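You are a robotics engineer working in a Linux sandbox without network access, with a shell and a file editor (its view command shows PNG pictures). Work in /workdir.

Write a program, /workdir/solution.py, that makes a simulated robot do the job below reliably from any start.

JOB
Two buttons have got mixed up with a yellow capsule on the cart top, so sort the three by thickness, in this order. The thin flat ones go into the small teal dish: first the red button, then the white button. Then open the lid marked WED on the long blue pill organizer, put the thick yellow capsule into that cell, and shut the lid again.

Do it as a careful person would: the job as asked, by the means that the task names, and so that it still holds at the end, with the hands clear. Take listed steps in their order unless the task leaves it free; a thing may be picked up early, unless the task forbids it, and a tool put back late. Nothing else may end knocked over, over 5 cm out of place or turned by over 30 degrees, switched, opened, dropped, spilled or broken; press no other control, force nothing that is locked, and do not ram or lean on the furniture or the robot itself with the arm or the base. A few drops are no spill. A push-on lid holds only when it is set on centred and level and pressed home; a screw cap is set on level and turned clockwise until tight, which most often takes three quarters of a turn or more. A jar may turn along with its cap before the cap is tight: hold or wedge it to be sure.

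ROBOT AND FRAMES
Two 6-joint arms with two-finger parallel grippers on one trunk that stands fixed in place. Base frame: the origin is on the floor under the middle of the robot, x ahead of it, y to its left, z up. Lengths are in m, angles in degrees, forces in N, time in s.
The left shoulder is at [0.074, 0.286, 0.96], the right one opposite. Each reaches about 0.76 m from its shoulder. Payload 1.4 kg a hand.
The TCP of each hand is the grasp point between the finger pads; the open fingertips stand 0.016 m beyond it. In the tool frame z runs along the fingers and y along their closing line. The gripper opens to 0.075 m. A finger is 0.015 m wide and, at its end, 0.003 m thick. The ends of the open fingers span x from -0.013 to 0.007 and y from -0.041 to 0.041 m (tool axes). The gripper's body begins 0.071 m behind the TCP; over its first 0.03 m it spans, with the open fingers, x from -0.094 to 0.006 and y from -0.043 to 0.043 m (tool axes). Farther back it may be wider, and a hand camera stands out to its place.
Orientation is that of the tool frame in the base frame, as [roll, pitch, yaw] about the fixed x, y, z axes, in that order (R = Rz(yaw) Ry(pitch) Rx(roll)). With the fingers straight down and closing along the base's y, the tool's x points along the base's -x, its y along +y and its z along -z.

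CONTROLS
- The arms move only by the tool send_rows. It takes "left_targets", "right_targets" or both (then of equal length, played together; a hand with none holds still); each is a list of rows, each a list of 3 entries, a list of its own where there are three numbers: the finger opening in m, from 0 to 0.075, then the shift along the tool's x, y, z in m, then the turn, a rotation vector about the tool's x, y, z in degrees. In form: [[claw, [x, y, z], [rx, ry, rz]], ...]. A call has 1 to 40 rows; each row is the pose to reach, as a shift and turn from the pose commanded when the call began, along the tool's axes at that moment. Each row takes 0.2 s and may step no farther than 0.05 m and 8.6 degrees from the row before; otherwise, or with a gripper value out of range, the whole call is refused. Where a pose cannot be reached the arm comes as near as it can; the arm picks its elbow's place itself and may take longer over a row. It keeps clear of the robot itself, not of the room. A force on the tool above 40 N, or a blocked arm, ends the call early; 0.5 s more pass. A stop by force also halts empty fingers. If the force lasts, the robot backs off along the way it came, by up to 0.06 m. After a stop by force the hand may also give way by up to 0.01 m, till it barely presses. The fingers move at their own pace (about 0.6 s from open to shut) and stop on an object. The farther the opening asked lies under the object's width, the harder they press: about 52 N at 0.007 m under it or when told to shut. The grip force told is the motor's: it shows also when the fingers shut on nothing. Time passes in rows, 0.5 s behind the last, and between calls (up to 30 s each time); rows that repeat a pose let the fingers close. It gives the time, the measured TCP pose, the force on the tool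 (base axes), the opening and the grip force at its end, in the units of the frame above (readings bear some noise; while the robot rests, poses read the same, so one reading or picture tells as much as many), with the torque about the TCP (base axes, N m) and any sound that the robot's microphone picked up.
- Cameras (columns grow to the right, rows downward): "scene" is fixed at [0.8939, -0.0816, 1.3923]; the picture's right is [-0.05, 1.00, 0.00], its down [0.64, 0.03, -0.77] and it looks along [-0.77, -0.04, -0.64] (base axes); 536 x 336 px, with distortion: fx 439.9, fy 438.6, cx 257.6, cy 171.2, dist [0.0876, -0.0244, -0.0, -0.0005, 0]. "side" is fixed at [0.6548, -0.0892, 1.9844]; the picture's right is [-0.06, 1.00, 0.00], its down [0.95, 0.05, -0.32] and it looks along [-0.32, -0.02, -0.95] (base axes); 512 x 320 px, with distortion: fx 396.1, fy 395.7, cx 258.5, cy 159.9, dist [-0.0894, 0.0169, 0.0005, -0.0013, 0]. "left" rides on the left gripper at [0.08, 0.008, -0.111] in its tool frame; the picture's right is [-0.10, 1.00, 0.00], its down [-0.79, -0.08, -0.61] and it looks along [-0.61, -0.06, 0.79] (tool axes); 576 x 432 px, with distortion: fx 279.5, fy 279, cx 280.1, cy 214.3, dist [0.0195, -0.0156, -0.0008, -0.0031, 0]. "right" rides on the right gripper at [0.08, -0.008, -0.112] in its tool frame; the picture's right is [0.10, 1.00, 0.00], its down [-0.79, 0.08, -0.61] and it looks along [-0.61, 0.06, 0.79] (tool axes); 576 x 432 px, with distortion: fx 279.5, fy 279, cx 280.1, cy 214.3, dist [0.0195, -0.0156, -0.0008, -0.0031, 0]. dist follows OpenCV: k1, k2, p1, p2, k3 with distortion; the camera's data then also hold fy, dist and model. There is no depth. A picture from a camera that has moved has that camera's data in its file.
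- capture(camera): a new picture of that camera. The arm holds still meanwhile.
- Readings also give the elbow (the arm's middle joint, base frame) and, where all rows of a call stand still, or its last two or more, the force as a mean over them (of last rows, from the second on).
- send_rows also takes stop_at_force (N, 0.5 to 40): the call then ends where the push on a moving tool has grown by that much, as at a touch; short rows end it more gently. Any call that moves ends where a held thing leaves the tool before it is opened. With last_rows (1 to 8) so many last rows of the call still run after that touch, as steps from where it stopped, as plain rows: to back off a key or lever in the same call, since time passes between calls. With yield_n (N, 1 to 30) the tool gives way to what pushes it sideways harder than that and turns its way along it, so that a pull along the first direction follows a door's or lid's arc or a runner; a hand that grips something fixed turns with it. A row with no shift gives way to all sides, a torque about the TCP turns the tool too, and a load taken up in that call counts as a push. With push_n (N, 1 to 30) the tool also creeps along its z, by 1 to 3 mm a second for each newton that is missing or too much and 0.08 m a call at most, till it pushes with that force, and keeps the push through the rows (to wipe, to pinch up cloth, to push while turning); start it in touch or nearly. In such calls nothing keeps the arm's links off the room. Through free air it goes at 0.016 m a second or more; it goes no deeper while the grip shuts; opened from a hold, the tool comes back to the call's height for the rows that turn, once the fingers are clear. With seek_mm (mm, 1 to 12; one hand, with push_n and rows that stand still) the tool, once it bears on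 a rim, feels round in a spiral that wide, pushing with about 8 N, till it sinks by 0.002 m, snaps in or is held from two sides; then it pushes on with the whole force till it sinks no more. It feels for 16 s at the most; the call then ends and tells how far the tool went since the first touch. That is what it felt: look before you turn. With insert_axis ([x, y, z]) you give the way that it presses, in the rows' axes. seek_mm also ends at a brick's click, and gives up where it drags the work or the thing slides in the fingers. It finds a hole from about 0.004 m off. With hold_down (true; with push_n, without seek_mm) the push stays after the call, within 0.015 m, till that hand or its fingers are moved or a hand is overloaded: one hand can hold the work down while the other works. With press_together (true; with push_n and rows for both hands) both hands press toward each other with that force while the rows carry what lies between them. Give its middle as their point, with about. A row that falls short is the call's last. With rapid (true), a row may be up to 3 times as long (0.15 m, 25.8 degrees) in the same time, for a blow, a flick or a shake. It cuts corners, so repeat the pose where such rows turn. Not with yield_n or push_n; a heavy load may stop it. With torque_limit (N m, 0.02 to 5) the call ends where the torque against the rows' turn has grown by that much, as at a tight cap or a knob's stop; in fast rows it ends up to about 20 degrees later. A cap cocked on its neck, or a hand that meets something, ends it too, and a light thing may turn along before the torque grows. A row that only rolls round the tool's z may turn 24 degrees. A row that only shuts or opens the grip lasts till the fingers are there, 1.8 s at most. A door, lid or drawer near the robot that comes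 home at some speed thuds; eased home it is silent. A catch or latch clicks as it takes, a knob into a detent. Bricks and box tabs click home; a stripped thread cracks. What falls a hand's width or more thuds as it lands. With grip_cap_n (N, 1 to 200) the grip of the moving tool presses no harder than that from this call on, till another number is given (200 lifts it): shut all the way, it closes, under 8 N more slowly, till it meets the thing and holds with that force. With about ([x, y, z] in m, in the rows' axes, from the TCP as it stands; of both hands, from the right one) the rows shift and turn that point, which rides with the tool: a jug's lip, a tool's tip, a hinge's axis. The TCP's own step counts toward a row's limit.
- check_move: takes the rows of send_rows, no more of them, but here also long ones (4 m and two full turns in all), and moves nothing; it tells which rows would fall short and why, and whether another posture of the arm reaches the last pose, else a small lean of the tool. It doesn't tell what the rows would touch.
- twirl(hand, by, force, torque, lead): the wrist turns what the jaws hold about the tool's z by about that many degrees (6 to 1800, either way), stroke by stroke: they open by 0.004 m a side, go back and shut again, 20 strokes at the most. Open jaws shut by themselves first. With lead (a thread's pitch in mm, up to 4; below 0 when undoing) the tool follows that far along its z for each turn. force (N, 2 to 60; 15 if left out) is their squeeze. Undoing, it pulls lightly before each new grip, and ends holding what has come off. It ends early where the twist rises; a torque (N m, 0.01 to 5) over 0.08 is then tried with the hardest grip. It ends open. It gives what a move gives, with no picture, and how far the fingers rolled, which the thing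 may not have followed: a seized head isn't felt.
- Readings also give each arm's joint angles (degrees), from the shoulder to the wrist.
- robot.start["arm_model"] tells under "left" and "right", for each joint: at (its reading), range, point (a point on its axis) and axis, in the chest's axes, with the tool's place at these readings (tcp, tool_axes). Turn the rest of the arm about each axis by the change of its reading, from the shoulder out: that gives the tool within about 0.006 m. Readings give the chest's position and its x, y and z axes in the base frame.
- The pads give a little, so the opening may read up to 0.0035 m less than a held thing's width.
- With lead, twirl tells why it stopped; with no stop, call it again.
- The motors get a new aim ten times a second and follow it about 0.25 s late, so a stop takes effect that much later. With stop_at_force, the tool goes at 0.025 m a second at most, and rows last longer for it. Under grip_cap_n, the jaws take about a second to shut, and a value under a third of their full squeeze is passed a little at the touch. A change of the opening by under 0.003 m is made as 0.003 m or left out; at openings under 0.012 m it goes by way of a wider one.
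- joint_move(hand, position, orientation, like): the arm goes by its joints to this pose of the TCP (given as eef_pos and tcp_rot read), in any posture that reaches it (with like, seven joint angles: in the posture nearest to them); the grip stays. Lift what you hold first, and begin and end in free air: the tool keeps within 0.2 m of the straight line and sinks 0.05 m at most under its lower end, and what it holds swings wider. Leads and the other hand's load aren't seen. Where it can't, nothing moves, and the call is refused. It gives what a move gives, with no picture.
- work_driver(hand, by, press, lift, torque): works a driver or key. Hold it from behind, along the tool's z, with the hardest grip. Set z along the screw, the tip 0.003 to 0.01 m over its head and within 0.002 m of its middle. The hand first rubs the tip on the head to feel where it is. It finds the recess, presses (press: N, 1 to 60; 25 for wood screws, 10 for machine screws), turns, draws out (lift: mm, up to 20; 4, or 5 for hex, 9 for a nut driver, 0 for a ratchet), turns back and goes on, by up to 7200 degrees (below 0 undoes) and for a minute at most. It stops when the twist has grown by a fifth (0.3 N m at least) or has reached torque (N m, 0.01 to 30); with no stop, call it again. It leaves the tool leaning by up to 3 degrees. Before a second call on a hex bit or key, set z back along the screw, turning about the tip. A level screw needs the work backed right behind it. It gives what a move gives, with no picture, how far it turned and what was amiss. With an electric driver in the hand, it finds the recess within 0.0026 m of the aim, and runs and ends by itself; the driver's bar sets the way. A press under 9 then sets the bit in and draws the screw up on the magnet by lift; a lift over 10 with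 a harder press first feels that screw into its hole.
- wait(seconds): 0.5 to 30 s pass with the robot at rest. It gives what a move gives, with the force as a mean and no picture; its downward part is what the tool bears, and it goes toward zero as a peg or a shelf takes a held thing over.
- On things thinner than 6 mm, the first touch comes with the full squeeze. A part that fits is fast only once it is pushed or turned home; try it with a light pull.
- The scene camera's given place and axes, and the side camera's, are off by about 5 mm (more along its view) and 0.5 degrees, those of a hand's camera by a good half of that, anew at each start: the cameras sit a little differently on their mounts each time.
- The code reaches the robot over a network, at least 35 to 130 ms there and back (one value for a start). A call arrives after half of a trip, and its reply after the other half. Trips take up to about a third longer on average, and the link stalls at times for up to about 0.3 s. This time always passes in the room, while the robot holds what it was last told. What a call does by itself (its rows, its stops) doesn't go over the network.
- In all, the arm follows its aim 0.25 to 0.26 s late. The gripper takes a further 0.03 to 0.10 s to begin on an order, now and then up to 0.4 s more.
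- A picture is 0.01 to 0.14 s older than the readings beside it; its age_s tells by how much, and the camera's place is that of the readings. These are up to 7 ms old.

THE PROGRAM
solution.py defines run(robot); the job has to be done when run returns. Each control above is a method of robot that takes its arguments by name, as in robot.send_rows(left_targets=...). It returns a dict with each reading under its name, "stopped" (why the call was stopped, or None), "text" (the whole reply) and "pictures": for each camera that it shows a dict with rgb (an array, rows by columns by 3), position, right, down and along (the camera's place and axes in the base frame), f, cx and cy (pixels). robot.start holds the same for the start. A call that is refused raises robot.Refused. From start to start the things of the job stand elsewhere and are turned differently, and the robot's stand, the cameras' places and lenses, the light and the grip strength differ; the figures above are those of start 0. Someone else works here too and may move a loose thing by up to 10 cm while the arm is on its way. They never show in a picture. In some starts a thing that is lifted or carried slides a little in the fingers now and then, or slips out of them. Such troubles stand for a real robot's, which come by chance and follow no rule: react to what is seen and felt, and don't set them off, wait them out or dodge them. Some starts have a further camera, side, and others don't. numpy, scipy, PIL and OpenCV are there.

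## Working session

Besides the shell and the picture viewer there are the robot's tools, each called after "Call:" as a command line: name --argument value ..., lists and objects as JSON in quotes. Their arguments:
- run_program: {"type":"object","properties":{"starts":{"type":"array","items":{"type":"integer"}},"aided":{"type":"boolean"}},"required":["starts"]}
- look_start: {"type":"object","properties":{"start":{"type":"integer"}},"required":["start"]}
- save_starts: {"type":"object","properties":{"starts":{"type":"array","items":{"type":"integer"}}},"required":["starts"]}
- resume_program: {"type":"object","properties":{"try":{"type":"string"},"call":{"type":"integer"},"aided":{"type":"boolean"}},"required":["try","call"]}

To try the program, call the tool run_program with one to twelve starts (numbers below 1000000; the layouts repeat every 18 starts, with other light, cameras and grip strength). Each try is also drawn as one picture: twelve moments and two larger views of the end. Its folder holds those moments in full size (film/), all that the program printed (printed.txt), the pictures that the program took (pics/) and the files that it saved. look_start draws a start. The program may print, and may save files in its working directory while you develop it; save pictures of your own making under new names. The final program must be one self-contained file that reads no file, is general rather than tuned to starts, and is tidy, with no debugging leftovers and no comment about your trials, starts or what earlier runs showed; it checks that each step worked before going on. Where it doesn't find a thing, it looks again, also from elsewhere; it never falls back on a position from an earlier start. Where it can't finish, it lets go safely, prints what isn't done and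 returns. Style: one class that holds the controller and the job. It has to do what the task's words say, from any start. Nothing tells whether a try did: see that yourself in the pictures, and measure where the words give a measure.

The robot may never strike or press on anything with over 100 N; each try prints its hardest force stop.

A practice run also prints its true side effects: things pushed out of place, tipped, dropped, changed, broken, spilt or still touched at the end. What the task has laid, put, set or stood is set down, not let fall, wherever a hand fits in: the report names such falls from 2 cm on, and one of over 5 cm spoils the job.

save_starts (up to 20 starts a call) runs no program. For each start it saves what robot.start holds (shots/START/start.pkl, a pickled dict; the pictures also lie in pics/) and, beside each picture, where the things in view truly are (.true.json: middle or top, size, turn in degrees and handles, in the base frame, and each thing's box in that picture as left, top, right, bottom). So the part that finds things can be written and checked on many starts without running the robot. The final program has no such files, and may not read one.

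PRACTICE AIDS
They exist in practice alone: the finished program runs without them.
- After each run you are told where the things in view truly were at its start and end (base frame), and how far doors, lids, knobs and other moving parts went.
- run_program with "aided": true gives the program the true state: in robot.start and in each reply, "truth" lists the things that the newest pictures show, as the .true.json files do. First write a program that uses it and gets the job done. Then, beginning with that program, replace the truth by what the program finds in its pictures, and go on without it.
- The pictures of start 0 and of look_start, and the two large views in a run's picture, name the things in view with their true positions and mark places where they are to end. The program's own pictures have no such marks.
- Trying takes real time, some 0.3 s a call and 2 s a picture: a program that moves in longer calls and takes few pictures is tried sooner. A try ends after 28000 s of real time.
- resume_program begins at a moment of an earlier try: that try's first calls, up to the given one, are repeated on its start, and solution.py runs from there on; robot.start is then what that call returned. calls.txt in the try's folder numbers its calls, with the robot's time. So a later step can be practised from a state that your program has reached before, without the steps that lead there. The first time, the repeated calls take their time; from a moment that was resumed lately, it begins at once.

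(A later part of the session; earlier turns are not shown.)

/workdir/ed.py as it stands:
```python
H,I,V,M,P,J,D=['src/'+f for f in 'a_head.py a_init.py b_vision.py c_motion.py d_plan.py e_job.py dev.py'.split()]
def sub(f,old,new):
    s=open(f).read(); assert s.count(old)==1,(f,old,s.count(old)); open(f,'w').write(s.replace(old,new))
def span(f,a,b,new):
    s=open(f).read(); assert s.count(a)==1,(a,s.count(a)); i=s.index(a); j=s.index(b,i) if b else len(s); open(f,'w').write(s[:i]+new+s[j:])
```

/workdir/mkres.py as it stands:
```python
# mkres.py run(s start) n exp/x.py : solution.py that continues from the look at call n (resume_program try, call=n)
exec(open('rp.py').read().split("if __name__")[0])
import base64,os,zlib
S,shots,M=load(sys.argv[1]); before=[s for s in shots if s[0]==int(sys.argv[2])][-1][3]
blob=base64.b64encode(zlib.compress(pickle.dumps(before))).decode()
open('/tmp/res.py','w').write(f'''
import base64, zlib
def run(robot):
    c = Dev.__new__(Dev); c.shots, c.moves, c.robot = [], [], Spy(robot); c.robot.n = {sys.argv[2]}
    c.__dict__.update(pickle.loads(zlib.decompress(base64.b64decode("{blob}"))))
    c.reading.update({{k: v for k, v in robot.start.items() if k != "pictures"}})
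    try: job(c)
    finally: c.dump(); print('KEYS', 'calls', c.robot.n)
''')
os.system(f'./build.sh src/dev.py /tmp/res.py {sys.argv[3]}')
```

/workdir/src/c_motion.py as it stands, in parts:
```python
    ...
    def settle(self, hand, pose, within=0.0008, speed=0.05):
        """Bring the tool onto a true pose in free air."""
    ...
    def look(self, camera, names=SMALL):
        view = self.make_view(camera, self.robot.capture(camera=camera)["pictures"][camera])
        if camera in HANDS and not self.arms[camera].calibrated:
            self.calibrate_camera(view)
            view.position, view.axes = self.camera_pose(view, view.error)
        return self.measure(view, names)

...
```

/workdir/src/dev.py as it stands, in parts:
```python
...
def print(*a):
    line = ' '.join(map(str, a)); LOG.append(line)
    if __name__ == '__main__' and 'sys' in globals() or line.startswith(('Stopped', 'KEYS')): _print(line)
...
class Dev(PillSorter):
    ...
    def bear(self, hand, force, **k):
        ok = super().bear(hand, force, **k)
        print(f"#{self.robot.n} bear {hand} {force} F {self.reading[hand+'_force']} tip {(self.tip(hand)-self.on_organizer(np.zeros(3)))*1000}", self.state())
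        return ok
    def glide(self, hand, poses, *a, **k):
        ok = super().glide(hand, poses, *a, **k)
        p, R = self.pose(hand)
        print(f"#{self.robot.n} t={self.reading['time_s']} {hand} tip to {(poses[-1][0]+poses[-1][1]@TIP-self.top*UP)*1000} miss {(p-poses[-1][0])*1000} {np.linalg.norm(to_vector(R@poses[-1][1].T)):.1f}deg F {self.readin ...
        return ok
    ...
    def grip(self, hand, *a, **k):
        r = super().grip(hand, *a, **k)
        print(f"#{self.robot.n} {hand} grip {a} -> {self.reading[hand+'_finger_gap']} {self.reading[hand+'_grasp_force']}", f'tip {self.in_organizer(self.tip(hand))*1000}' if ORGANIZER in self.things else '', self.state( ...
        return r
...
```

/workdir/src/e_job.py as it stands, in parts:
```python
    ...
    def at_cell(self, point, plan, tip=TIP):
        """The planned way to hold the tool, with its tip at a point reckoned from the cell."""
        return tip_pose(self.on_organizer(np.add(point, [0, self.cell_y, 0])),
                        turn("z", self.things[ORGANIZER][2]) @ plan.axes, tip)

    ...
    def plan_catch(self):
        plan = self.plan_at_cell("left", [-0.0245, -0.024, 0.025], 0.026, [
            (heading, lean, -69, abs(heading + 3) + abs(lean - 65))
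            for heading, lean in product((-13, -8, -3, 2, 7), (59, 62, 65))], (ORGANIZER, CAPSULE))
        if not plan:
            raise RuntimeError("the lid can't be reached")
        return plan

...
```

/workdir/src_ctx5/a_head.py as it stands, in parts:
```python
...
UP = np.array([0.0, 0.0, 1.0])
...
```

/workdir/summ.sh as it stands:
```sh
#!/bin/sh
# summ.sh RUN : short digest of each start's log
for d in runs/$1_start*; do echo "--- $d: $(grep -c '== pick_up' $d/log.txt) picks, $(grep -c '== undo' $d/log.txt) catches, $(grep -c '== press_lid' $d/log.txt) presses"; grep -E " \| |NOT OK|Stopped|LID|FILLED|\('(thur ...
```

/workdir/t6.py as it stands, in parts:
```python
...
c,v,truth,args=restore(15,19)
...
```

Call:
run_program --starts '[2,4,5,6]' --aided true

```text
start 2: the program ran to its end; ended at 464 s after 182 calls; force stops 1, the hardest at 40 N; side effects: none; picture: runs/027_start2/film.png
truly, at the start (base frame, m): coat button middle [0.358, 0.008, 0.802], turned 146.0 degrees; pill dish middle [0.53, -0.174, 0.81], turned -15.0 degrees; coat button middle [0.396, -0.026, 0.802], turned -31.0 degrees; morning pill organizer wednesday lid middle [0.465, 0.059, 0.826], turned to -0.0 degrees (shut 0.0, open 110.0); fish oil capsule middle [0.412, 0.038, 0.805], turned -66.0 degrees; morning pill organizer wednesday cell top [0.47, 0.059, 0.804], turned -90.0 degrees; microwave power dial middle [0.383, 0.32, 1.04], turned to 180.0 degrees (shut 0.0, open 180.0); microwave timer middle [0.383, 0.32, 0.93], turned to 0.0 degrees (shut 0.0, open 200.0); morning pill organizer monday lid middle [0.465, 0.13, 0.826], turned to -0.0 degrees (shut 0.0, open 110.0); morning pill organizer sunday lid middle [0.465, 0.166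, 0.826], turned to -0.0 degrees (shut 0.0, open 110.0); morning pill organizer tuesday lid middle [0.465, 0.095, 0.826], turned to -0.0 degrees (shut 0.0, open 110.0); morning pill organizer thursday lid middle [0.465, 0.023, 0.826], turned to -0.0 degrees (shut 0.0, open 110.0); morning pill organizer saturday lid middle [0.465, -0.048, 0.826], turned to -0.0 degrees (shut 0.0, open 110.0); morning pill organizer middle [0.47, 0.059, 0.812], turned -90.0 degrees; morning pill organizer friday lid middle [0.465, -0.013, 0.826], turned to -0.0 degrees (shut 0.0, open 110.0); cart leaf bracket middle [0.339, 0.334, 0.733], turned to 0.0 degrees (shut 0.0, open 90.0)
truly, at the end (base frame, m): coat button middle [0.517, -0.177, 0.807], turned 146.0 degrees; pill dish middle [0.532, -0.175, 0.81], turned -15.0 degrees; coat button middle [0.549, -0.175, 0.807], turned -29.0 degrees; morning pill organizer wednesday lid middle [0.472, 0.06, 0.826], turned to -0.0 degrees (shut 0.0, open 110.0); fish oil capsule middle [0.481, 0.056, 0.808], turned -12.0 degrees; morning pill organizer wednesday cell top [0.477, 0.06, 0.804], turned -90.0 degrees; cart leaf bracket middle [0.339, 0.334, 0.733], turned to 0.0 degrees (shut 0.0, open 90.0); morning pill organizer sunday lid middle [0.472, 0.167, 0.826], turned to -0.0 degrees (shut 0.0, open 110.0); morning pill organizer monday lid middle [0.472, 0.132, 0.826], turned to -0.0 degrees (shut 0.0, open 110.0); morning pill organizer tuesday lid middle [0.472, 0.096, 0.826], turned to -0.0 degrees (shut 0.0, open 110.0); morning pill organizer middle [0.477, 0.06, 0.812], turned -90.0 degrees; microwave door middle [0.403, 0.576, 0.972], turned to 0.0 degrees (shut 0.0, open 100.0); morning pill organizer saturday lid middle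 [0.471, -0.047, 0.826], turned to -0.0 degrees (shut 0.0, open 110.0); morning pill organizer thursday lid middle [0.471, 0.024, 0.826], turned to -0.0 degrees (shut 0.0, open 110.0); utensil carousel turntable middle [0.5, 0.468, 1.148], turned to 0.0 degrees (shut 0.0, open 360.0); morning pill organizer friday lid middle [0.471, -0.011, 0.826], turned to -0.0 degrees (shut 0.0, open 110.0)
truly, parts that move: morning pill organizer wednesday lid turns from 0 (shut) to 110 (open) degrees: -0 at the start, -0 to 110 on the way, -0 at the end; microwave power dial turns from 0 (shut) to 180 (open) degrees: 180 at the start, 180 to 180 on the way, 180 at the end; microwave timer turns from 0 (shut) to 200 (open) degrees: 0 at the start, 0 to 0 on the way, 0 at the end; morning pill organizer monday lid turns from 0 (shut) to 110 (open) degrees: -0 at the start, -0 to -0 on the way, -0 at the end; morning pill organizer sunday lid turns from 0 (shut) to 110 (open) degrees: -0 at the start, -0 to -0 on the way, -0 at the end; morning pill organizer tuesday lid turns from 0 (shut) to 110 (open) degrees: -0 at the start, -0 to -0 on the way, -0 at the end; morning pill organizer thursday lid turns from 0 (shut) to 110 (open) degrees: -0 at the start, -0 to -0 on the way, -0 at the end; morning pill organizer saturday lid turns from 0 (shut) to 110 (open) degrees: -0 at the start, -0 to -0 on the way, -0 at the end
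KEYS calls 182 cpu 39

start 4: the program ran to its end; ended at 408 s after 160 calls; force stops 0; side effects: none; picture: runs/027_start4/film.png
truly, at the start (base frame, m): coat button middle [0.382, 0.037, 0.802], turned 128.0 degrees; pill dish middle [0.52, -0.092, 0.81], turned 125.0 degrees; coat button middle [0.371, -0.108, 0.802], turned 115.0 degrees; morning pill organizer wednesday lid middle [0.465, 0.117, 0.826], turned to -0.0 degrees (shut 0.0, open 110.0); fish oil capsule middle [0.391, 0.086, 0.805], turned 164.0 degrees; morning pill organizer wednesday cell top [0.47, 0.117, 0.804], turned -90.0 degrees; microwave power dial middle [0.383, 0.37, 1.04], turned to 180.0 degrees (shut 0.0, open 180.0); microwave timer middle [0.383, 0.37, 0.93], turned to 0.0 degrees (shut 0.0, open 200.0); morning pill organizer monday lid middle [0.465, 0.188, 0.826], turned to -0.0 degrees (shut 0.0, open 110.0); morning pill organizer tuesday lid middle [0.465, 0.153, 0.826], turned to -0.0 degrees (shut 0.0, open 110.0); morning pill organizer sunday lid middle [0.465, 0.224, 0.826], turned to -0.0 degrees (shut 0.0, open 110.0); morning pill organizer thursday lid middle [0.465, 0.081, 0.826], turned to -0.0 degrees (shut 0.0, open 110.0); morning pill organizer middle [0.47, 0.117, 0.812], turned -90.0 degrees; morning pill organizer saturday lid middle [0.465, 0.01, 0.826], turned to -0.0 degrees (shut 0.0, open 110.0); morning pill organizer friday lid middle [0.465, 0.045, 0.826], turned to -0.0 degrees (shut 0.0, open 110.0); cart leaf bracket middle [0.339, 0.384, 0.733], turned to 0.0 degrees (shut 0.0, open 90.0)
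truly, at the end (base frame, m): coat button middle [0.514, -0.091, 0.807], turned 127.0 degrees; pill dish middle [0.526, -0.089, 0.81], turned 125.0 degrees; coat button middle [0.542, -0.087, 0.807], turned 128.0 degrees; morning pill organizer wednesday lid middle [0.47, 0.121, 0.826], turned to -0.0 degrees (shut 0.0, open 110.0); fish oil capsule middle [0.476, 0.124, 0.809], turned -176.0 degrees; morning pill organizer wednesday cell top [0.475, 0.121, 0.804], turned -90.0 degrees; microwave timer middle [0.383, 0.37, 0.93], turned to 0.0 degrees (shut 0.0, open 200.0); morning pill organizer sunday lid middle [0.47, 0.228, 0.826], turned to -0.0 degrees (shut 0.0, open 110.0); cart leaf bracket middle [0.339, 0.384, 0.733], turned to 0.0 degrees (shut 0.0, open 90.0); morning pill organizer monday lid middle [0.47, 0.192, 0.826], turned to -0.0 degrees (shut 0.0, open 110.0); morning pill organizer tuesday lid middle [0.47, 0.156, 0.826], turned to -0.0 degrees (shut 0.0, open 110.0); morning pill organizer middle [0.475, 0.121, 0.812], turned -90.0 degrees; morning pill organizer thursday lid middle [0.471, 0.085, 0.826], turned to -0.0 degrees (shut 0.0, open 110.0); morning pill organizer friday lid middle [0.471, 0.049, 0.826], turned to -0.0 degrees (shut 0.0, open 110.0); morning pill organizer saturday lid middle [0.471, 0.014, 0.826], turned to -0.0 degrees (shut 0.0, open 110.0); microwave door middle [0.403, 0.626, 0.972], turned to 0.0 degrees (shut 0.0, open 100.0)
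truly, parts that move: morning pill organizer wednesday lid turns from 0 (shut) to 110 (open) degrees: -0 at the start, -0 to 108.4 on the way, -0 at the end; microwave power dial turns from 0 (shut) to 180 (open) degrees: 180 at the start, 180 to 180 on the way, 180 at the end; microwave timer turns from 0 (shut) to 200 (open) degrees: 0 at the start, 0 to 0 on the way, 0 at the end; morning pill organizer monday lid turns from 0 (shut) to 110 (open) degrees: -0 at the start, -0 to -0 on the way, -0 at the end; morning pill organizer tuesday lid turns from 0 (shut) to 110 (open) degrees: -0 at the start, -0 to -0 on the way, -0 at the end; morning pill organizer sunday lid turns from 0 (shut) to 110 (open) degrees: -0 at the start, -0 to -0 on the way, -0 at the end; morning pill organizer thursday lid turns from 0 (shut) to 110 (open) degrees: -0 at the start, -0 to -0 on the way, -0 at the end; morning pill organizer saturday lid turns from 0 (shut) to 110 (open) degrees: -0 at the start, -0 to -0 on the way, -0 at the end
KEYS calls 160 cpu 39

start 5: the program ran to its end; ended at 378 s after 156 calls; force stops 0; side effects: none; picture: runs/027_start5/film.png
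truly, at the start (base frame, m): coat button middle [0.387, 0.073, 0.802], turned 9.0 degrees; pill dish middle [0.442, -0.182, 0.81], turned 144.0 degrees; coat button middle [0.37, -0.028, 0.802], turned 84.0 degrees; morning pill organizer wednesday lid middle [0.465, 0.1, 0.826], turned to -0.0 degrees (shut 0.0, open 110.0); fish oil capsule middle [0.364, 0.133, 0.805], turned 146.0 degrees; morning pill organizer wednesday cell top [0.47, 0.1, 0.804], turned -90.0 degrees; microwave power dial middle [0.383, 0.32, 1.04], turned to 180.0 degrees (shut 0.0, open 180.0); microwave timer middle [0.383, 0.32, 0.93], turned to 0.0 degrees (shut 0.0, open 200.0); morning pill organizer tuesday lid middle [0.465, 0.136, 0.826], turned to -0.0 degrees (shut 0.0, open 110.0); morning pill organizer monday lid middle [0.465, 0.171, 0.826], turned to -0.0 degrees (shut 0.0, open 110.0); morning pill organizer sunday lid middle [0.465, 0.207, 0.826], turned to -0.0 degrees (shut 0.0, open 110.0); morning pill organizer thursday lid middle [0.465, 0.064, 0.826], turned to -0.0 degrees (shut 0.0, open 110.0); morning pill organizer middle [0.47, 0.1, 0.812], turned -90.0 degrees; morning pill organizer friday lid middle [0.465, 0.028, 0.826], turned to -0.0 degrees (shut 0.0, open 110.0); morning pill organizer saturday lid middle [0.465, -0.007, 0.826], turned to -0.0 degrees (shut 0.0, open 110.0); cart leaf bracket middle [0.339, 0.334, 0.733], turned to 0.0 degrees (shut 0.0, open 90.0)
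truly, at the end (base frame, m): coat button middle [0.425, -0.183, 0.807], turned 9.0 degrees; pill dish middle [0.443, -0.182, 0.81], turned 144.0 degrees; coat button middle [0.459, -0.182, 0.807], turned 97.0 degrees; morning pill organizer wednesday lid middle [0.469, 0.102, 0.826], turned to -0.0 degrees (shut 0.0, open 110.0); fish oil capsule middle [0.481, 0.094, 0.809], turned -173.0 degrees; morning pill organizer wednesday cell top [0.474, 0.102, 0.804], turned -90.0 degrees; cart leaf bracket middle [0.339, 0.334, 0.733], turned to 0.0 degrees (shut 0.0, open 90.0); morning pill organizer sunday lid middle [0.468, 0.209, 0.826], turned to -0.0 degrees (shut 0.0, open 110.0); morning pill organizer monday lid middle [0.469, 0.173, 0.826], turned to -0.0 degrees (shut 0.0, open 110.0); morning pill organizer tuesday lid middle [0.469, 0.137, 0.826], turned to -0.0 degrees (shut 0.0, open 110.0); morning pill organizer middle [0.474, 0.102, 0.812], turned -90.0 degrees; morning pill organizer thursday lid middle [0.469, 0.066, 0.826], turned to -0.0 degrees (shut 0.0, open 110.0); microwave door middle [0.403, 0.576, 0.972], turned to 0.0 degrees (shut 0.0, open 100.0); morning pill organizer friday lid middle [0.469, 0.03, 0.826], turned to -0.0 degrees (shut 0.0, open 110.0); utensil carousel turntable middle [0.5, 0.468, 1.148], turned to 0.0 degrees (shut 0.0, open 360.0); morning pill organizer saturday lid middle [0.47, -0.005, 0.826], turned to -0.0 degrees (shut 0.0, open 110.0)
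truly, parts that move: morning pill organizer wednesday lid turns from 0 (shut) to 110 (open) degrees: -0 at the start, -0 to 106.1 on the way, -0 at the end; microwave power dial turns from 0 (shut) to 180 (open) degrees: 180 at the start, 180 to 180 on the way, 180 at the end; microwave timer turns from 0 (shut) to 200 (open) degrees: 0 at the start, 0 to 0 on the way, 0 at the end; morning pill organizer tuesday lid turns from 0 (shut) to 110 (open) degrees: -0 at the start, -0 to -0 on the way, -0 at the end; morning pill organizer monday lid turns from 0 (shut) to 110 (open) degrees: -0 at the start, -0 to -0 on the way, -0 at the end; morning pill organizer sunday lid turns from 0 (shut) to 110 (open) degrees: -0 at the start, -0 to -0 on the way, -0 at the end; morning pill organizer thursday lid turns from 0 (shut) to 110 (open) degrees: -0 at the start, -0 to -0 on the way, -0 at the end; morning pill organizer friday lid turns from 0 (shut) to 110 (open) degrees: -0 at the start, -0 to -0 on the way, -0 at the end
KEYS calls 156 cpu 28

start 6: the program ran to its end; ended at 371 s after 149 calls; force stops 0; side effects: none; picture: runs/027_start6/film.png
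truly, at the start (base frame, m): coat button middle [0.419, 0.125, 0.802], turned 87.0 degrees; pill dish middle [0.422, -0.028, 0.81], turned -53.0 degrees; coat button middle [0.412, 0.085, 0.802], turned -154.0 degrees; morning pill organizer wednesday lid middle [0.465, 0.197, 0.826], turned to -0.0 degrees (shut 0.0, open 110.0); fish oil capsule middle [0.375, 0.273, 0.805], turned -150.0 degrees; morning pill organizer wednesday cell top [0.47, 0.197, 0.804], turned -90.0 degrees; microwave power dial middle [0.383, 0.42, 1.04], turned to 180.0 degrees (shut 0.0, open 180.0); microwave timer middle [0.383, 0.42, 0.93], turned to 0.0 degrees (shut 0.0, open 200.0); morning pill organizer monday lid middle [0.465, 0.268, 0.826], turned to -0.0 degrees (shut 0.0, open 110.0); morning pill organizer sunday lid middle [0.465, 0.304, 0.826], turned to -0.0 degrees (shut 0.0, open 110.0); morning pill organizer tuesday lid middle [0.465, 0.233, 0.826], turned to -0.0 degrees (shut 0.0, open 110.0); morning pill organizer thursday lid middle [0.465, 0.161, 0.826], turned to -0.0 degrees (shut 0.0, open 110.0); morning pill organizer middle [0.47, 0.197, 0.812], turned -90.0 degrees; morning pill organizer friday lid middle [0.465, 0.125, 0.826], turned to -0.0 degrees (shut 0.0, open 110.0); morning pill organizer saturday lid middle [0.465, 0.09, 0.826], turned to -0.0 degrees (shut 0.0, open 110.0); cart leaf bracket middle [0.339, 0.434, 0.733], turned to 0.0 degrees (shut 0.0, open 90.0)
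truly, at the end (base frame, m): coat button middle [0.439, -0.031, 0.807], turned 86.0 degrees; pill dish middle [0.423, -0.032, 0.81], turned -53.0 degrees; coat button middle [0.404, -0.031, 0.807], turned -154.0 degrees; morning pill organizer wednesday lid middle [0.47, 0.2, 0.826], turned to -0.0 degrees (shut 0.0, open 110.0); morning pill organizer wednesday cell top [0.475, 0.2, 0.804], turned -90.0 degrees; morning pill organizer monday lid middle [0.47, 0.271, 0.826], turned to -0.0 degrees (shut 0.0, open 110.0); morning pill organizer sunday lid middle [0.47, 0.307, 0.826], turned to -0.0 degrees (shut 0.0, open 110.0); morning pill organizer tuesday lid middle [0.47, 0.236, 0.826], turned to -0.0 degrees (shut 0.0, open 110.0); morning pill organizer thursday lid middle [0.469, 0.164, 0.826], turned to -0.0 degrees (shut 0.0, open 110.0); morning pill organizer middle [0.475, 0.2, 0.812], turned -90.0 degrees; morning pill organizer friday lid middle [0.469, 0.129, 0.826], turned to -0.0 degrees (shut 0.0, open 110.0); cart leaf bracket middle [0.339, 0.434, 0.733], turned to 0.0 degrees (shut 0.0, open 90.0); morning pill organizer saturday lid middle [0.469, 0.093, 0.826], turned to -0.0 degrees (shut 0.0, open 110.0); utensil carousel turntable middle [0.5, 0.568, 1.148], turned to 0.0 degrees (shut 0.0, open 360.0); microwave door middle [0.403, 0.676, 0.972], turned to 0.0 degrees (shut 0.0, open 100.0); microwave middle [0.591, 0.62, 0.967], turned -90.0 degrees
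truly, parts that move: morning pill organizer wednesday lid turns from 0 (shut) to 110 (open) degrees: -0 at the start, -0 to 107 on the way, -0 at the end; microwave power dial turns from 0 (shut) to 180 (open) degrees: 180 at the start, 180 to 180 on the way, 180 at the end; microwave timer turns from 0 (shut) to 200 (open) degrees: 0 at the start, 0 to 0 on the way, 0 at the end; morning pill organizer monday lid turns from 0 (shut) to 110 (open) degrees: -0 at the start, -0 to -0 on the way, -0 at the end; morning pill organizer sunday lid turns from 0 (shut) to 110 (open) degrees: -0 at the start, -0 to -0 on the way, -0 at the end; morning pill organizer tuesday lid turns from 0 (shut) to 110 (open) degrees: -0 at the start, -0 to -0 on the way, -0 at the end; morning pill organizer thursday lid turns from 0 (shut) to 110 (open) degrees: -0 at the start, -0 to -0 on the way, -0 at the end; morning pill organizer friday lid turns from 0 (shut) to 110 (open) degrees: -0 at the start, -0 to -0 on the way, -0 at the end
KEYS calls 149 cpu 33
```

```bash
cd /workdir; ./summ.sh 027 10; grep -n -B8 -A6 "force" runs/027_start2/log.txt | cut -c1-210 | head -40
```

```text
--- runs/027_start2: 4 picks, 1 catches, 2 presses
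   #78 | stopped in row 5 (left hand): the held thing left the tool; 
#78 t=203.5 left tip to [390.4  -1.3  -3. ] miss [0.6 0.2 9.3] 0.3deg F [-0.1, 0.5, 0.1] NOT OK
   #79 | stopped in row 3 (left hand): the held thing left the tool; 
#79 t=204.9 left tip to [390.4  -1.3  -7.6] miss [ 0.5  0.6 13.8] 0.4deg F [0.5, 0.6, -0.1] NOT OK
   LID 0 org [([0.47, 0.059, 0.812], -90.0, 0)] lid [-0.0] 
   #106 | stopped in row 4 (left hand): the held thing left the tool; 
   LID 112 org [([0.475, 0.06, 0.812], -90.0, 0)] lid [110.0] 
   FILLED True 176 [([0.479, 0.056, 0.808], -12.0)]
   LID 110 org [([0.475, 0.06, 0.812], -90.0, 0)] lid [110.0] 
   #168 | stopped in row 4 (left hand): the force on the tool passed its limit at 40 N (the readings are from after the stop); 
--- runs/027_start4: 4 picks, 1 catches, 2 presses
   LID 0 org [([0.47, 0.117, 0.812], -90.0, 0)] lid [-0.0] 
   #91 | stopped in row 4 (left hand): the held thing left the tool; 
   LID 110 org [([0.475, 0.121, 0.812], -90.0, 0)] lid [108.4] 
   FILLED True 164 [([0.476, 0.124, 0.809], -176.0)]
   LID 110 org [([0.475, 0.121, 0.812], -90.0, 0)] lid [108.4] 
   #149 | None ['heard: click']
--- runs/027_start5: 3 picks, 1 catches, 2 presses
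   LID 0 org [([0.47, 0.1, 0.812], -90.0, 0)] lid [-0.0] 
   #86 | stopped in row 2 (left hand): the held thing left the tool; 
   LID 106 org [([0.474, 0.102, 0.812], -90.0, 0)] lid [106.1] 
   #116 | stopped in row 1 (left hand): the held thing left the tool; 
#116 t=288.4 left tip to [375.5 136.8  40. ] miss [ -4.2   2.6 -36.1] 0.9deg F [-0.4, 0.2, -3.1] NOT OK
   FILLED True 140 [([0.481, 0.094, 0.809], -173.0)]
   LID 106 org [([0.474, 0.102, 0.812], -90.0, 0)] lid [106.1] 
   #143 | None ['heard: click']
--- runs/027_start6: 3 picks, 1 catches, 1 presses
   LID 0 org [([0.47, 0.197, 0.812], -90.0, 0)] lid [-0.0] 
   LID 108 org [([0.475, 0.2, 0.812], -90.0, 0)] lid [107.0] 
   FILLED True 160 [([0.476, 0.197, 0.809], 172.0)]
   LID 108 org [([0.475, 0.2, 0.812], -90.0, 0)] lid [107.0] 
   #146 | None ['heard: click']
230-#160 t=409.5 left tip to [456.4  70.   42.4] miss [-1.4  1.6  1.4] 0.1deg F [-2.1, 2.1, -0.3] 
231-#161 t=411.1 left tip to [456.4  70.   42.4] miss [-0.6 -0.3  2.8] 0.3deg F [-4.0, 1.9, -0.5] 
232-#162 t=412.8 left tip to [456.4  70.   42.4] miss [ 3.7 -2.2  3.8] 1.1deg F [-3.5, 2.2, 1.0] 
233-#163 t=415.2 left tip to [456.4  70.   30.4] miss [-0.   1.   7.4] 0.7deg F [1.0, -1.6, 6.7] 
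234-#164 bear left [ 0.6 -0.  -5. ] F [0.2, -0.7, 7.5] tip [-12.1   2.7  37.4] org [([0.475, 0.06, 0.812], -90.0, 0)] lid [3.3] 
235-#165 bear left [ 1.1 -0.  -9. ] F [0.4, -2.7, 12.7] tip [-12.1   3.   36.5] org [([0.475, 0.06, 0.812], -90.0, 0)] lid [3.0] 
236-#166 bear left [  1.6  -0.  -13. ] F [-0.2, -1.8, 16.3] tip [-12.6   3.3  35.5] org [([0.475, 0.06, 0.812], -90.0, 0)] lid [2.7] 
237-#167 bear left [  2.  -0. -17.] F [-2.2, -1.3, 20.1] tip [-12.8   3.3  34.4] org [([0.475, 0.06, 0.812], -90.0, 0)] lid [2.5] 
238:   #168 | stopped in row 4 (left hand): the force on the tool passed its limit at 40 N (the readings are from after the stop); the commanded pose is now the measured one ['heard: click', 'stops so far: 1, t
239-#168 bear left [  2.5  -0.1 -21. ] F [0.8, -0.7, 0.9] tip [-8.7  0.7 38.3] org [([0.475, 0.06, 0.812], -90.0, 0)] lid [-0.0] 
240-   #169 | None ['stops so far: 1, the hardest at 40 N']
241-#169 bear left [ 0.4 -0.  -3. ] F [-4.1, 1.5, 6.0] tip [-10.2   1.5  36.4] org [([0.475, 0.06, 0.812], -90.0, 0)] lid [-0.0] 
242-   #170 | None ['stops so far: 1, the hardest at 40 N']
243-#170 t=429.2 left tip to [458.6  71.2  86.4] miss [-2.2  1.8  2.6] 0.5deg F [-0.7, 0.9, -2.1] 
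244-== press_lid -0.0357 #170
```

```bash
cd /workdir && for s in 2 4 5 6; do echo s$s; awk '/== undo_catch/{p=1} /== swing_lid/{p=0} p' runs/027_start$s/log.txt | grep "grip (0.0[01]\|bear left" | cut -c1-150; grep -h "grip (np.float64(0.00" runs/027_start$s/log.txt | cut -c1-120; done; awk '/== fill_cell/{p=1} /== put_in_cell/{p=0} p' runs/024_start3/log.txt | grep -v plan | cut -c1-170 | head -30
```

```text
s2
#104 bear left [-0. -0. -7.] F [0.9, -0.6, 3.5] tip [-30.9 -25.5  20.9] org [([0.472, 0.06, 0.812], -90.0, 0)] lid [-0.0] 
#105 left grip (0.0165, 55.0) -> 0.0165 2.2 tip [-29.7 -26.2  22.3] org [([0.472, 0.06, 0.812], -90.0, 0)] lid [-0.0] 
#106 left grip (0.013, 55.0) -> 0.0128 0.7 tip [-27.8 -26.5  28.4] org [([0.474, 0.06, 0.812], -90.0, 1)] lid [6.7] 
#74 left grip (np.float64(0.0085), 7.0) -> 0.0088 3.9 tip [-60.1 -22.7   4.5] org [([0.47, 0.059, 0.812], -90.0, 0)] lid
#137 left grip (np.float64(0.0085), 7.0) -> 0.0081 6.2 tip [-77.9 -67.4   1.8] org [([0.475, 0.06, 0.812], -90.0, 0)] li
s4
#89 bear left [-0. -0. -7.] F [1.0, -1.0, 5.5] tip [-28.  -24.5  20.2] org [([0.473, 0.12, 0.812], -90.0, 0)] lid [-0.0] 
#90 left grip (0.0165, 55.0) -> 0.0174 2.7 tip [-27.2 -25.4  21.8] org [([0.473, 0.12, 0.812], -90.0, 0)] lid [-0.0] 
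#91 left grip (0.013, 55.0) -> 0.0125 0.1 tip [-25.  -24.8  27.9] org [([0.476, 0.121, 0.813], -90.0, 2)] lid [12.2] 
#123 left grip (np.float64(0.0085), 7.0) -> 0.0091 2.5 tip [-83.5 -33.5   0.6] org [([0.475, 0.121, 0.812], -90.0, 0)] l
s5
#84 bear left [-0. -0. -7.] F [0.8, -0.7, 3.8] tip [-27.7 -24.9  18.2] org [([0.472, 0.101, 0.812], -90.0, 0)] lid [-0.0] 
#85 left grip (0.0165, 55.0) -> 0.0172 2.3 tip [-27.4 -24.7  19.5] org [([0.472, 0.102, 0.812], -90.0, 0)] lid [-0.0] 
#86 left grip (0.013, 55.0) -> 0.0112 0.1 tip [-25.2 -25.   26.2] org [([0.474, 0.102, 0.812], -90.0, 1)] lid [9.2] 
#115 left grip (np.float64(0.0085), 7.0) -> 0.0084 5.7 tip [-107.7   33.     1.7] org [([0.474, 0.102, 0.812], -90.0, 0)
s6
#91 bear left [-0. -0. -7.] F [-0.6, 0.2, 3.3] tip [-27.9 -22.2  18.1] org [([0.471, 0.198, 0.812], -90.0, 0)] lid [-0.0] 
#92 left grip (0.0165, 55.0) -> 0.0167 1.3 tip [-27.7 -22.3  19.5] org [([0.471, 0.198, 0.812], -90.0, 0)] lid [-0.0] 
#93 left grip (0.013, 55.0) -> 0.0139 6.2 tip [-27.6 -22.5  20.4] org [([0.472, 0.198, 0.812], -90.0, 0)] lid [1.3] 
#94 left grip (0.0095, 55.0) -> 0.0099 2.3 tip [-27.1 -23.   22.2] org [([0.473, 0.198, 0.812], -90.0, 0)] lid [7.1] 
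#122 left grip (np.float64(0.0085), 7.0) -> 0.0092 4.2 tip [-99.1  73.4   1.7] org [([0.475, 0.2, 0.812], -90.0, 0)] lid
== fill_cell #125
== pick_up capsule #125
#126 t=323.6 left tip to [411.3  64.  120. ] miss [-2.   1.4 -0.3] 0.5deg F [3.7, -2.9, 0.2] 
#127 look left err [-7.8 -2.4 -0.1 -2.2 -1.2 -2.5] A org[-3.1  0.7] dis[ 5.6 -3.7] red[ 6. -4.] whi[ 7. -5.] cap[ 0.2 -0.6]
#128 left grip (0.034,) -> 0.0338 0.0 tip [-91.3  47.6 118.1] org [([0.503, 0.021, 0.812], -90.0, 0)] lid [107.4] 
#129 t=330.5 left tip to [430.   65.1  45. ] miss [-1.1  0.1 -1.7] 0.6deg F [-1.3, 1.0, 0.8] 
#130 look left err [-7.9 -1.7  0.7 -0.9 -0.9 -2.2] A org[-2.3  0.9] cap[-1.4 -1.6]
#131 t=333.5 left tip to [429.3  64.3  20. ] miss [-0.4 -0.7  0.5] 0.3deg F [0.9, -0.5, 1.0] 
#132 look left err [-7.9 -2.6  1.5 -0.5 -0.7 -2.1] A org[-1.9  1.6] cap[-2.2 -2.3]
#133 t=335.7 left tip to [428.9  64.4  10. ] miss [-0.6 -0.1  0.3] 0.2deg F [-0.4, -0.7, 1.7] 
#134 t=337.7 left tip to [428.9  64.4  -3. ] miss [-0.3 -0.4  6.4] 0.2deg F [-0.5, -1.7, 5.8] 
#135 t=339.4 left tip to [428.9  64.4  -4.7] miss [-0.3 -0.4  8. ] 0.2deg F [-0.9, -1.2, 6.6] 
#136 left grip (np.float64(0.0145),) -> 0.0153 1.8 tip [-72.5  45.2   3. ] org [([0.503, 0.021, 0.812], -90.0, 0)] lid [107.4] 
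#137 left grip (np.float64(0.0085), 7.0) -> 0.0086 5.7 tip [-72.1  45.2   3. ] org [([0.503, 0.021, 0.812], -90.0, 0)] lid [107.4] 
   #138 | stopped in row 3 (left hand): the held thing left the tool; the commanded pose is now the measured one ['stopped in row 3 (left hand): the held thing left the t
#138 t=344.1 left tip to [428.7  67.4  40. ] miss [  2.3  -0.4 -17.1] 0.2deg F [-0.8, -0.1, -2.9] NOT OK
```

```bash
cd /workdir && awk '/#138 t=/{p=1} /== put_in_cell/{p=0} p' runs/024_start3/log.txt | grep -v plan | cut -c1-170 | head -20; echo; awk '/== pick_up capsule/{p=1} /== hold_org/{p=0} p' runs/027_start2/log.txt | grep -v "plan\| | " | cut -c1-170 | sed -n '7,26p'; echo;  grep -n -B6 "== pick_up" runs/027_start4/log.txt | grep -v plan | cut -c1-150 | sed -n '8,30p'
```

```text
#138 t=344.1 left tip to [428.7  67.4  40. ] miss [  2.3  -0.4 -17.1] 0.2deg F [-0.8, -0.1, -2.9] NOT OK

#66 t=176.8 left tip to [399.3  42.7  20. ] miss [1.1 0.3 4.3] 0.3deg F [-0.2, 0.6, 1.3] 
#67 t=178.4 left tip to [399.3  42.7  20. ] miss [-0.6 -0.6 -0.8] 0.2deg F [0.9, 1.3, 2.2] 
#68 look left err [-10.3  13.7 -10.6   0.1   0.8  -0.9]  org[-11.3   4.5] cap[-2.2  0. ]
#69 t=180.6 left tip to [398.5  42.5  10. ] miss [0.6 1.  1. ] 0.3deg F [0.1, 0.4, 1.7] 
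#70 t=182.3 left tip to [398.5  42.5  10. ] miss [-0.1  0.  -0.5] 0.2deg F [0.1, 0.8, 1.1] 
#71 t=184.3 left tip to [398.5  42.5  -3. ] miss [-0.3 -0.4  7.5] 0.2deg F [1.8, 0.6, 6.0] 
#72 t=186.2 left tip to [398.5  42.5  -5.8] miss [-0.1 -0.4 10.1] 0.2deg F [1.5, 0.8, 7.0] 
#73 left grip (np.float64(0.0145),) -> 0.0143 1.5 tip [-60.4 -21.7   4.3] org [([0.47, 0.059, 0.812], -90.0, 0)] lid [-0.0] 
#74 left grip (np.float64(0.0085), 7.0) -> 0.0088 3.9 tip [-60.1 -22.7   4.5] org [([0.47, 0.059, 0.812], -90.0, 0)] lid [-0.0] 
#75 t=192.9 left tip to [398.5  41.   40. ] miss [-1.8 -0.  -3.4] 0.4deg F [0.4, -1.1, -1.6] 
== set_aside capsule #75
#76 t=199.7 left tip to [390.4  -1.3  40. ] miss [-0.1 -0.2  0.4] 0.3deg F [3.2, -2.6, -0.6] 
#77 t=201.7 left tip to [390.4  -1.3  12. ] miss [-0.4  0.3  1.4] 0.2deg F [0.4, -0.5, 3.0] 
#78 t=203.5 left tip to [390.4  -1.3  -3. ] miss [0.6 0.2 9.3] 0.3deg F [-0.1, 0.5, 0.1] NOT OK
#79 t=204.9 left tip to [390.4  -1.3  -7.6] miss [ 0.5  0.6 13.8] 0.4deg F [0.5, 0.6, -0.1] NOT OK
#80 left grip (0.024,) -> 0.0235 0.0 tip [-68.4 -59.4   6.7] org [([0.47, 0.059, 0.812], -90.0, 0)] lid [-0.0] 
#81 t=208.8 left tip to [390.1   4.4  46.7] miss [ 0.5 -0.7 -1.8] 0.3deg F [0.5, 0.3, -3.1] 
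#82 t=213.3 left tip to [371.   -0.6 120. ] miss [-1.1  0.  -2.8] 0.6deg F [-4.7, 4.0, -1.7] 
#83 look left err [-12.2  11.5 -10.4   0.1   1.   -1.7] A org[-9.2  5.5] dis[-2.6 -2.3] red[-1.5 -3. ] whi[-0.2 -4.5] cap[1.  0.7]
#84 t=219.1 left tip to [440.8  64.5 120. ] miss [-1.  -0.9  2. ] 0.3deg F [-0.4, 0.2, 0.9] 

44-#30 right grip (0.034,) -> 0.034 0.0 tip [  36.4 -211.3    9.3] 
45-#31 t=72.6 right tip to [517.5 -92.6  49.3] miss [-1.6 -0.8 -8.4] 0.8deg F [1.0, 0.8, -1.0] 
47-#32 t=77.2 right tip to [497.3 -91.7 120. ] miss [ 0.5 -0.7  0.1] 0.9deg F [-0.6, -0.6, -0.8] 
48-#33 look right err [ 8.2 -4.8 -2.8 -1.   0.5  2.2] A org[11.4  2.9] dis[-1.8 -2. ] red[-0.8 -2.3]
49-== sort_button white button #33
50:== pick_up white button #33
--
58-#36 right grip (0.046,) -> 0.046 0.0 tip [-121.3 -224.4  120.4] 
59-#37 t=92.4 right tip to [ 380.3 -107.9   45. ] miss [-0.7  1.3 -0.8] 0.9deg F [-0.9, 0.8, 1.0] 
60-#38 look right err [ 6.9 -1.5 -3.8 -2.3  0.2  1.8]  org[9.7 0.9] dis[ 0.8 -2.1] red[ 1.4 -2.3] whi[-0.9 -2.6] cap[-0.7  0.5]
61:== pick_up white button #38
--
152-#107 t=282.1 right tip to [ 260. -280.  150.] miss [0.3 0.1 5.9] 1.5deg F [-0.3, 1.7, 1.1] 
154-#109 t=293.1 left tip to [460.6 116.5 120. ] miss [ 3.5 -2.   0.6] 1.2deg F [-2.2, 0.1, -0.9] 
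155-#110 look left err [ 1.6  1.8 -4.7  1.5 -2.  -1. ] A org[9.7 0.8] dis[-2.6 -3.2] red[-1.4 -2.9] whi[ 0.2 -4.6]
156-   LID 110 org [([0.475, 0.121, 0.812], -90.0, 0)] lid [108.4] 
157-== fill_cell #110
158:== pick_up capsule #110
```

```bash
cd /workdir && grep -B1 "== undo_catch" runs/027_start4/log.txt runs/027_start5/log.txt | cut -c1-120; cat > exp/r1.py <<'E'
def job(c):
    c.look('left', ()); plan = c.plan_catch(); y = -0.0225
    c.settle("left", c.at_cell([-0.055, y, 0.035], plan), 0.003)
    c.settle("left", c.at_cell([-0.046, y, 0.025], plan), 0.001)
    c.glide("left", [c.at_cell([-0.0235, y, 0.025], plan)], 0.02, touching=True)
    c.grip('left', 0.02)
    c.bear('left', -5 * UP); c.bear('left', -12 * UP)
    for gap in (0.0165, 0.013, 0.0095):
        ok = c.grip('left', gap, 55, rows=4); print('   F', c.reading['left_force'], c.reading['left_ft_torque'], c.reading['right_force'], c.reading['left_eef_pos'], c.reading['left_tcp_rot'])
        if not ok: break
E
python3 mkres.py 27s4 $(grep -B1 "== undo_catch" runs/027_start4/log.txt | head -1 | cut -d' ' -f1 | tr -d '#') exp/r1.py
```

```text
runs/027_start4/log.txt-#83 look left err [ 4.9  4.  -6.7  1.6  0.  -1.2] A org[ 7.1 -3.5]
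runs/027_start4/log.txt:== undo_catch 0.0 #83
--
runs/027_start5/log.txt-#76 look left err [ 9.5  7.6 -0.9  0.2  3.   0.4] A org[5.5 2.5]
runs/027_start5/log.txt:== undo_catch 0.0 #76
```

Call:
resume_program --try "027_start4" --call 83 --aided true

```text
start 4: the program ran to its end; ended at 241 s after 11 calls; force stops 0; side effects: pill box is still touched; pill box thursday is still touched; pill box friday is still touched; picture: runs/028_start4/film.png
truly, at the start (base frame, m): coat button middle [0.382, 0.037, 0.802], turned 128.0 degrees; pill dish middle [0.52, -0.092, 0.81], turned 125.0 degrees; coat button middle [0.371, -0.108, 0.802], turned 115.0 degrees; morning pill organizer wednesday lid middle [0.465, 0.117, 0.826], turned to -0.0 degrees (shut 0.0, open 110.0); fish oil capsule middle [0.391, 0.086, 0.805], turned 164.0 degrees; morning pill organizer wednesday cell top [0.47, 0.117, 0.804], turned -90.0 degrees; microwave power dial middle [0.383, 0.37, 1.04], turned to 180.0 degrees (shut 0.0, open 180.0); microwave timer middle [0.383, 0.37, 0.93], turned to 0.0 degrees (shut 0.0, open 200.0); morning pill organizer monday lid middle [0.465, 0.188, 0.826], turned to -0.0 degrees (shut 0.0, open 110.0); morning pill organizer tuesday lid middle [0.465, 0.153, 0.826], turned to -0.0 degrees (shut 0.0, open 110.0); morning pill organizer sunday lid middle [0.465, 0.224, 0.826], turned to -0.0 degrees (shut 0.0, open 110.0); morning pill organizer thursday lid middle [0.465, 0.081, 0.826], turned to -0.0 degrees (shut 0.0, open 110.0); morning pill organizer middle [0.47, 0.117, 0.812], turned -90.0 degrees; morning pill organizer saturday lid middle [0.465, 0.01, 0.826], turned to -0.0 degrees (shut 0.0, open 110.0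); morning pill organizer friday lid middle [0.465, 0.045, 0.826], turned to -0.0 degrees (shut 0.0, open 110.0); cart leaf bracket middle [0.339, 0.384, 0.733], turned to 0.0 degrees (shut 0.0, open 90.0)
truly, at the end (base frame, m): coat button middle [0.514, -0.091, 0.807], turned 127.0 degrees; pill dish middle [0.526, -0.089, 0.81], turned 125.0 degrees; coat button middle [0.542, -0.087, 0.807], turned 128.0 degrees; morning pill organizer wednesday lid middle [0.471, 0.12, 0.831], turned to 9.5 degrees (shut 0.0, open 110.0); fish oil capsule middle [0.391, 0.086, 0.805], turned 164.0 degrees; morning pill organizer wednesday cell top [0.476, 0.119, 0.804], turned -91.0 degrees; morning pill organizer friday lid middle [0.469, 0.048, 0.826], turned to -0.0 degrees (shut 0.0, open 110.0); morning pill organizer saturday lid middle [0.469, 0.012, 0.826], turned to -0.0 degrees (shut 0.0, open 110.0); morning pill organizer thursday lid middle [0.47, 0.084, 0.826], turned to -0.0 degrees (shut 0.0, open 110.0); morning pill organizer middle [0.476, 0.12, 0.812], turned -91.0 degrees; morning pill organizer tuesday lid middle [0.471, 0.155, 0.826], turned to -0.0 degrees (shut 0.0, open 110.0); morning pill organizer monday lid middle [0.472, 0.191, 0.826], turned to -0.0 degrees (shut 0.0, open 110.0); morning pill organizer sunday lid middle [0.472, 0.227, 0.826], turned to -0.0 degrees (shut 0.0, open 110.0); microwave timer middle [0.383, 0.37, 0.93], turned to 0.0 degrees (shut 0.0, open 200.0); water bottle middle [0.75, -0.093, 0.906], turned 90.0 degrees; cart leaf bracket middle [0.339, 0.384, 0.733], turned to 0.0 degrees (shut 0.0, open 90.0)
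truly, parts that move: morning pill organizer wednesday lid turns from 0 (shut) to 110 (open) degrees: -0 at the start, -0 to 9.5 on the way, 9.5 at the end; microwave power dial turns from 0 (shut) to 180 (open) degrees: 180 at the start, 180 to 180 on the way, 180 at the end; microwave timer turns from 0 (shut) to 200 (open) degrees: 0 at the start, 0 to 0 on the way, 0 at the end; morning pill organizer monday lid turns from 0 (shut) to 110 (open) degrees: -0 at the start, -0 to -0 on the way, -0 at the end; morning pill organizer tuesday lid turns from 0 (shut) to 110 (open) degrees: -0 at the start, -0 to -0 on the way, -0 at the end; morning pill organizer sunday lid turns from 0 (shut) to 110 (open) degrees: -0 at the start, -0 to -0 on the way, -0 at the end; morning pill organizer thursday lid turns from 0 (shut) to 110 (open) degrees: -0 at the start, -0 to -0 on the way, -0 at the end; morning pill organizer saturday lid turns from 0 (shut) to 110 (open) degrees: -0 at the start, -0 to -0 on the way, -0 at the end
KEYS calls 94
```

```bash
cd /workdir && cut -c1-200 runs/028_start4/log.txt | tail -12
```

```text
#86 t=224.3 left tip to [433.   94.6  25. ] miss [-1.1  0.8 -0.5] 0.4deg F [-2.3, -0.4, 2.6] 
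#87 t=225.9 left tip to [433.   94.6  25. ] miss [ 0.   0.3 -0.1] 0.2deg F [-0.9, 1.0, 3.6] 
#88 t=228.5 left tip to [455.5  94.3  25. ] miss [-1.2  0.7 -1. ] 0.2deg F [-2.1, 1.4, 2.1] 
#89 left grip (0.02,) -> 0.0206 0.5 tip [-25.2 -22.   22.6] org [([0.473, 0.12, 0.812], -90.0, 0)] lid [-0.0] 
#90 bear left [-0. -0. -5.] F [1.2, -1.1, 5.3] tip [-27.  -22.2  21.2] org [([0.473, 0.12, 0.812], -90.0, 0)] lid [-0.0] 
#91 bear left [ -0.  -0. -12.] F [1.6, -1.5, 8.9] tip [-28.7 -22.5  18.4] org [([0.473, 0.12, 0.812], -90.0, 0)] lid [-0.0] 
#92 left grip (0.0165, 55) -> 0.017 4.6 tip [-27.9 -23.6  19.5] org [([0.474, 0.12, 0.812], -90.0, 0)] lid [-0.0] 
   F [-0.2, -0.2, 8.0] [-0.16, -0.12, 0.09] [-3.7, -2.0, 18.3] [0.4317, 0.0906, 0.8272] [-114.6, 17.1, -102.2]
#93 left grip (0.013, 55) -> 0.0145 8.2 tip [-28.7 -24.7  20.1] org [([0.474, 0.12, 0.812], -91.0, 0)] lid [0.1] 
   F [0.6, 0.2, 8.1] [-0.13, -0.14, -0.05] [-3.7, -3.6, 19.1] [0.4309, 0.0895, 0.8278] [-114.4, 16.8, -102.0]
#94 left grip (0.0095, 55) -> 0.0108 10.6 tip [-27.8 -23.9  21.4] org [([0.476, 0.12, 0.812], -91.0, 0)] lid [9.5] 
   F [0.1, -1.5, 7.5] [-0.2, -0.15, -0.01] [-3.5, -2.2, 18.2] [0.4318, 0.0903, 0.829] [-114.0, 16.6, -101.9]
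```

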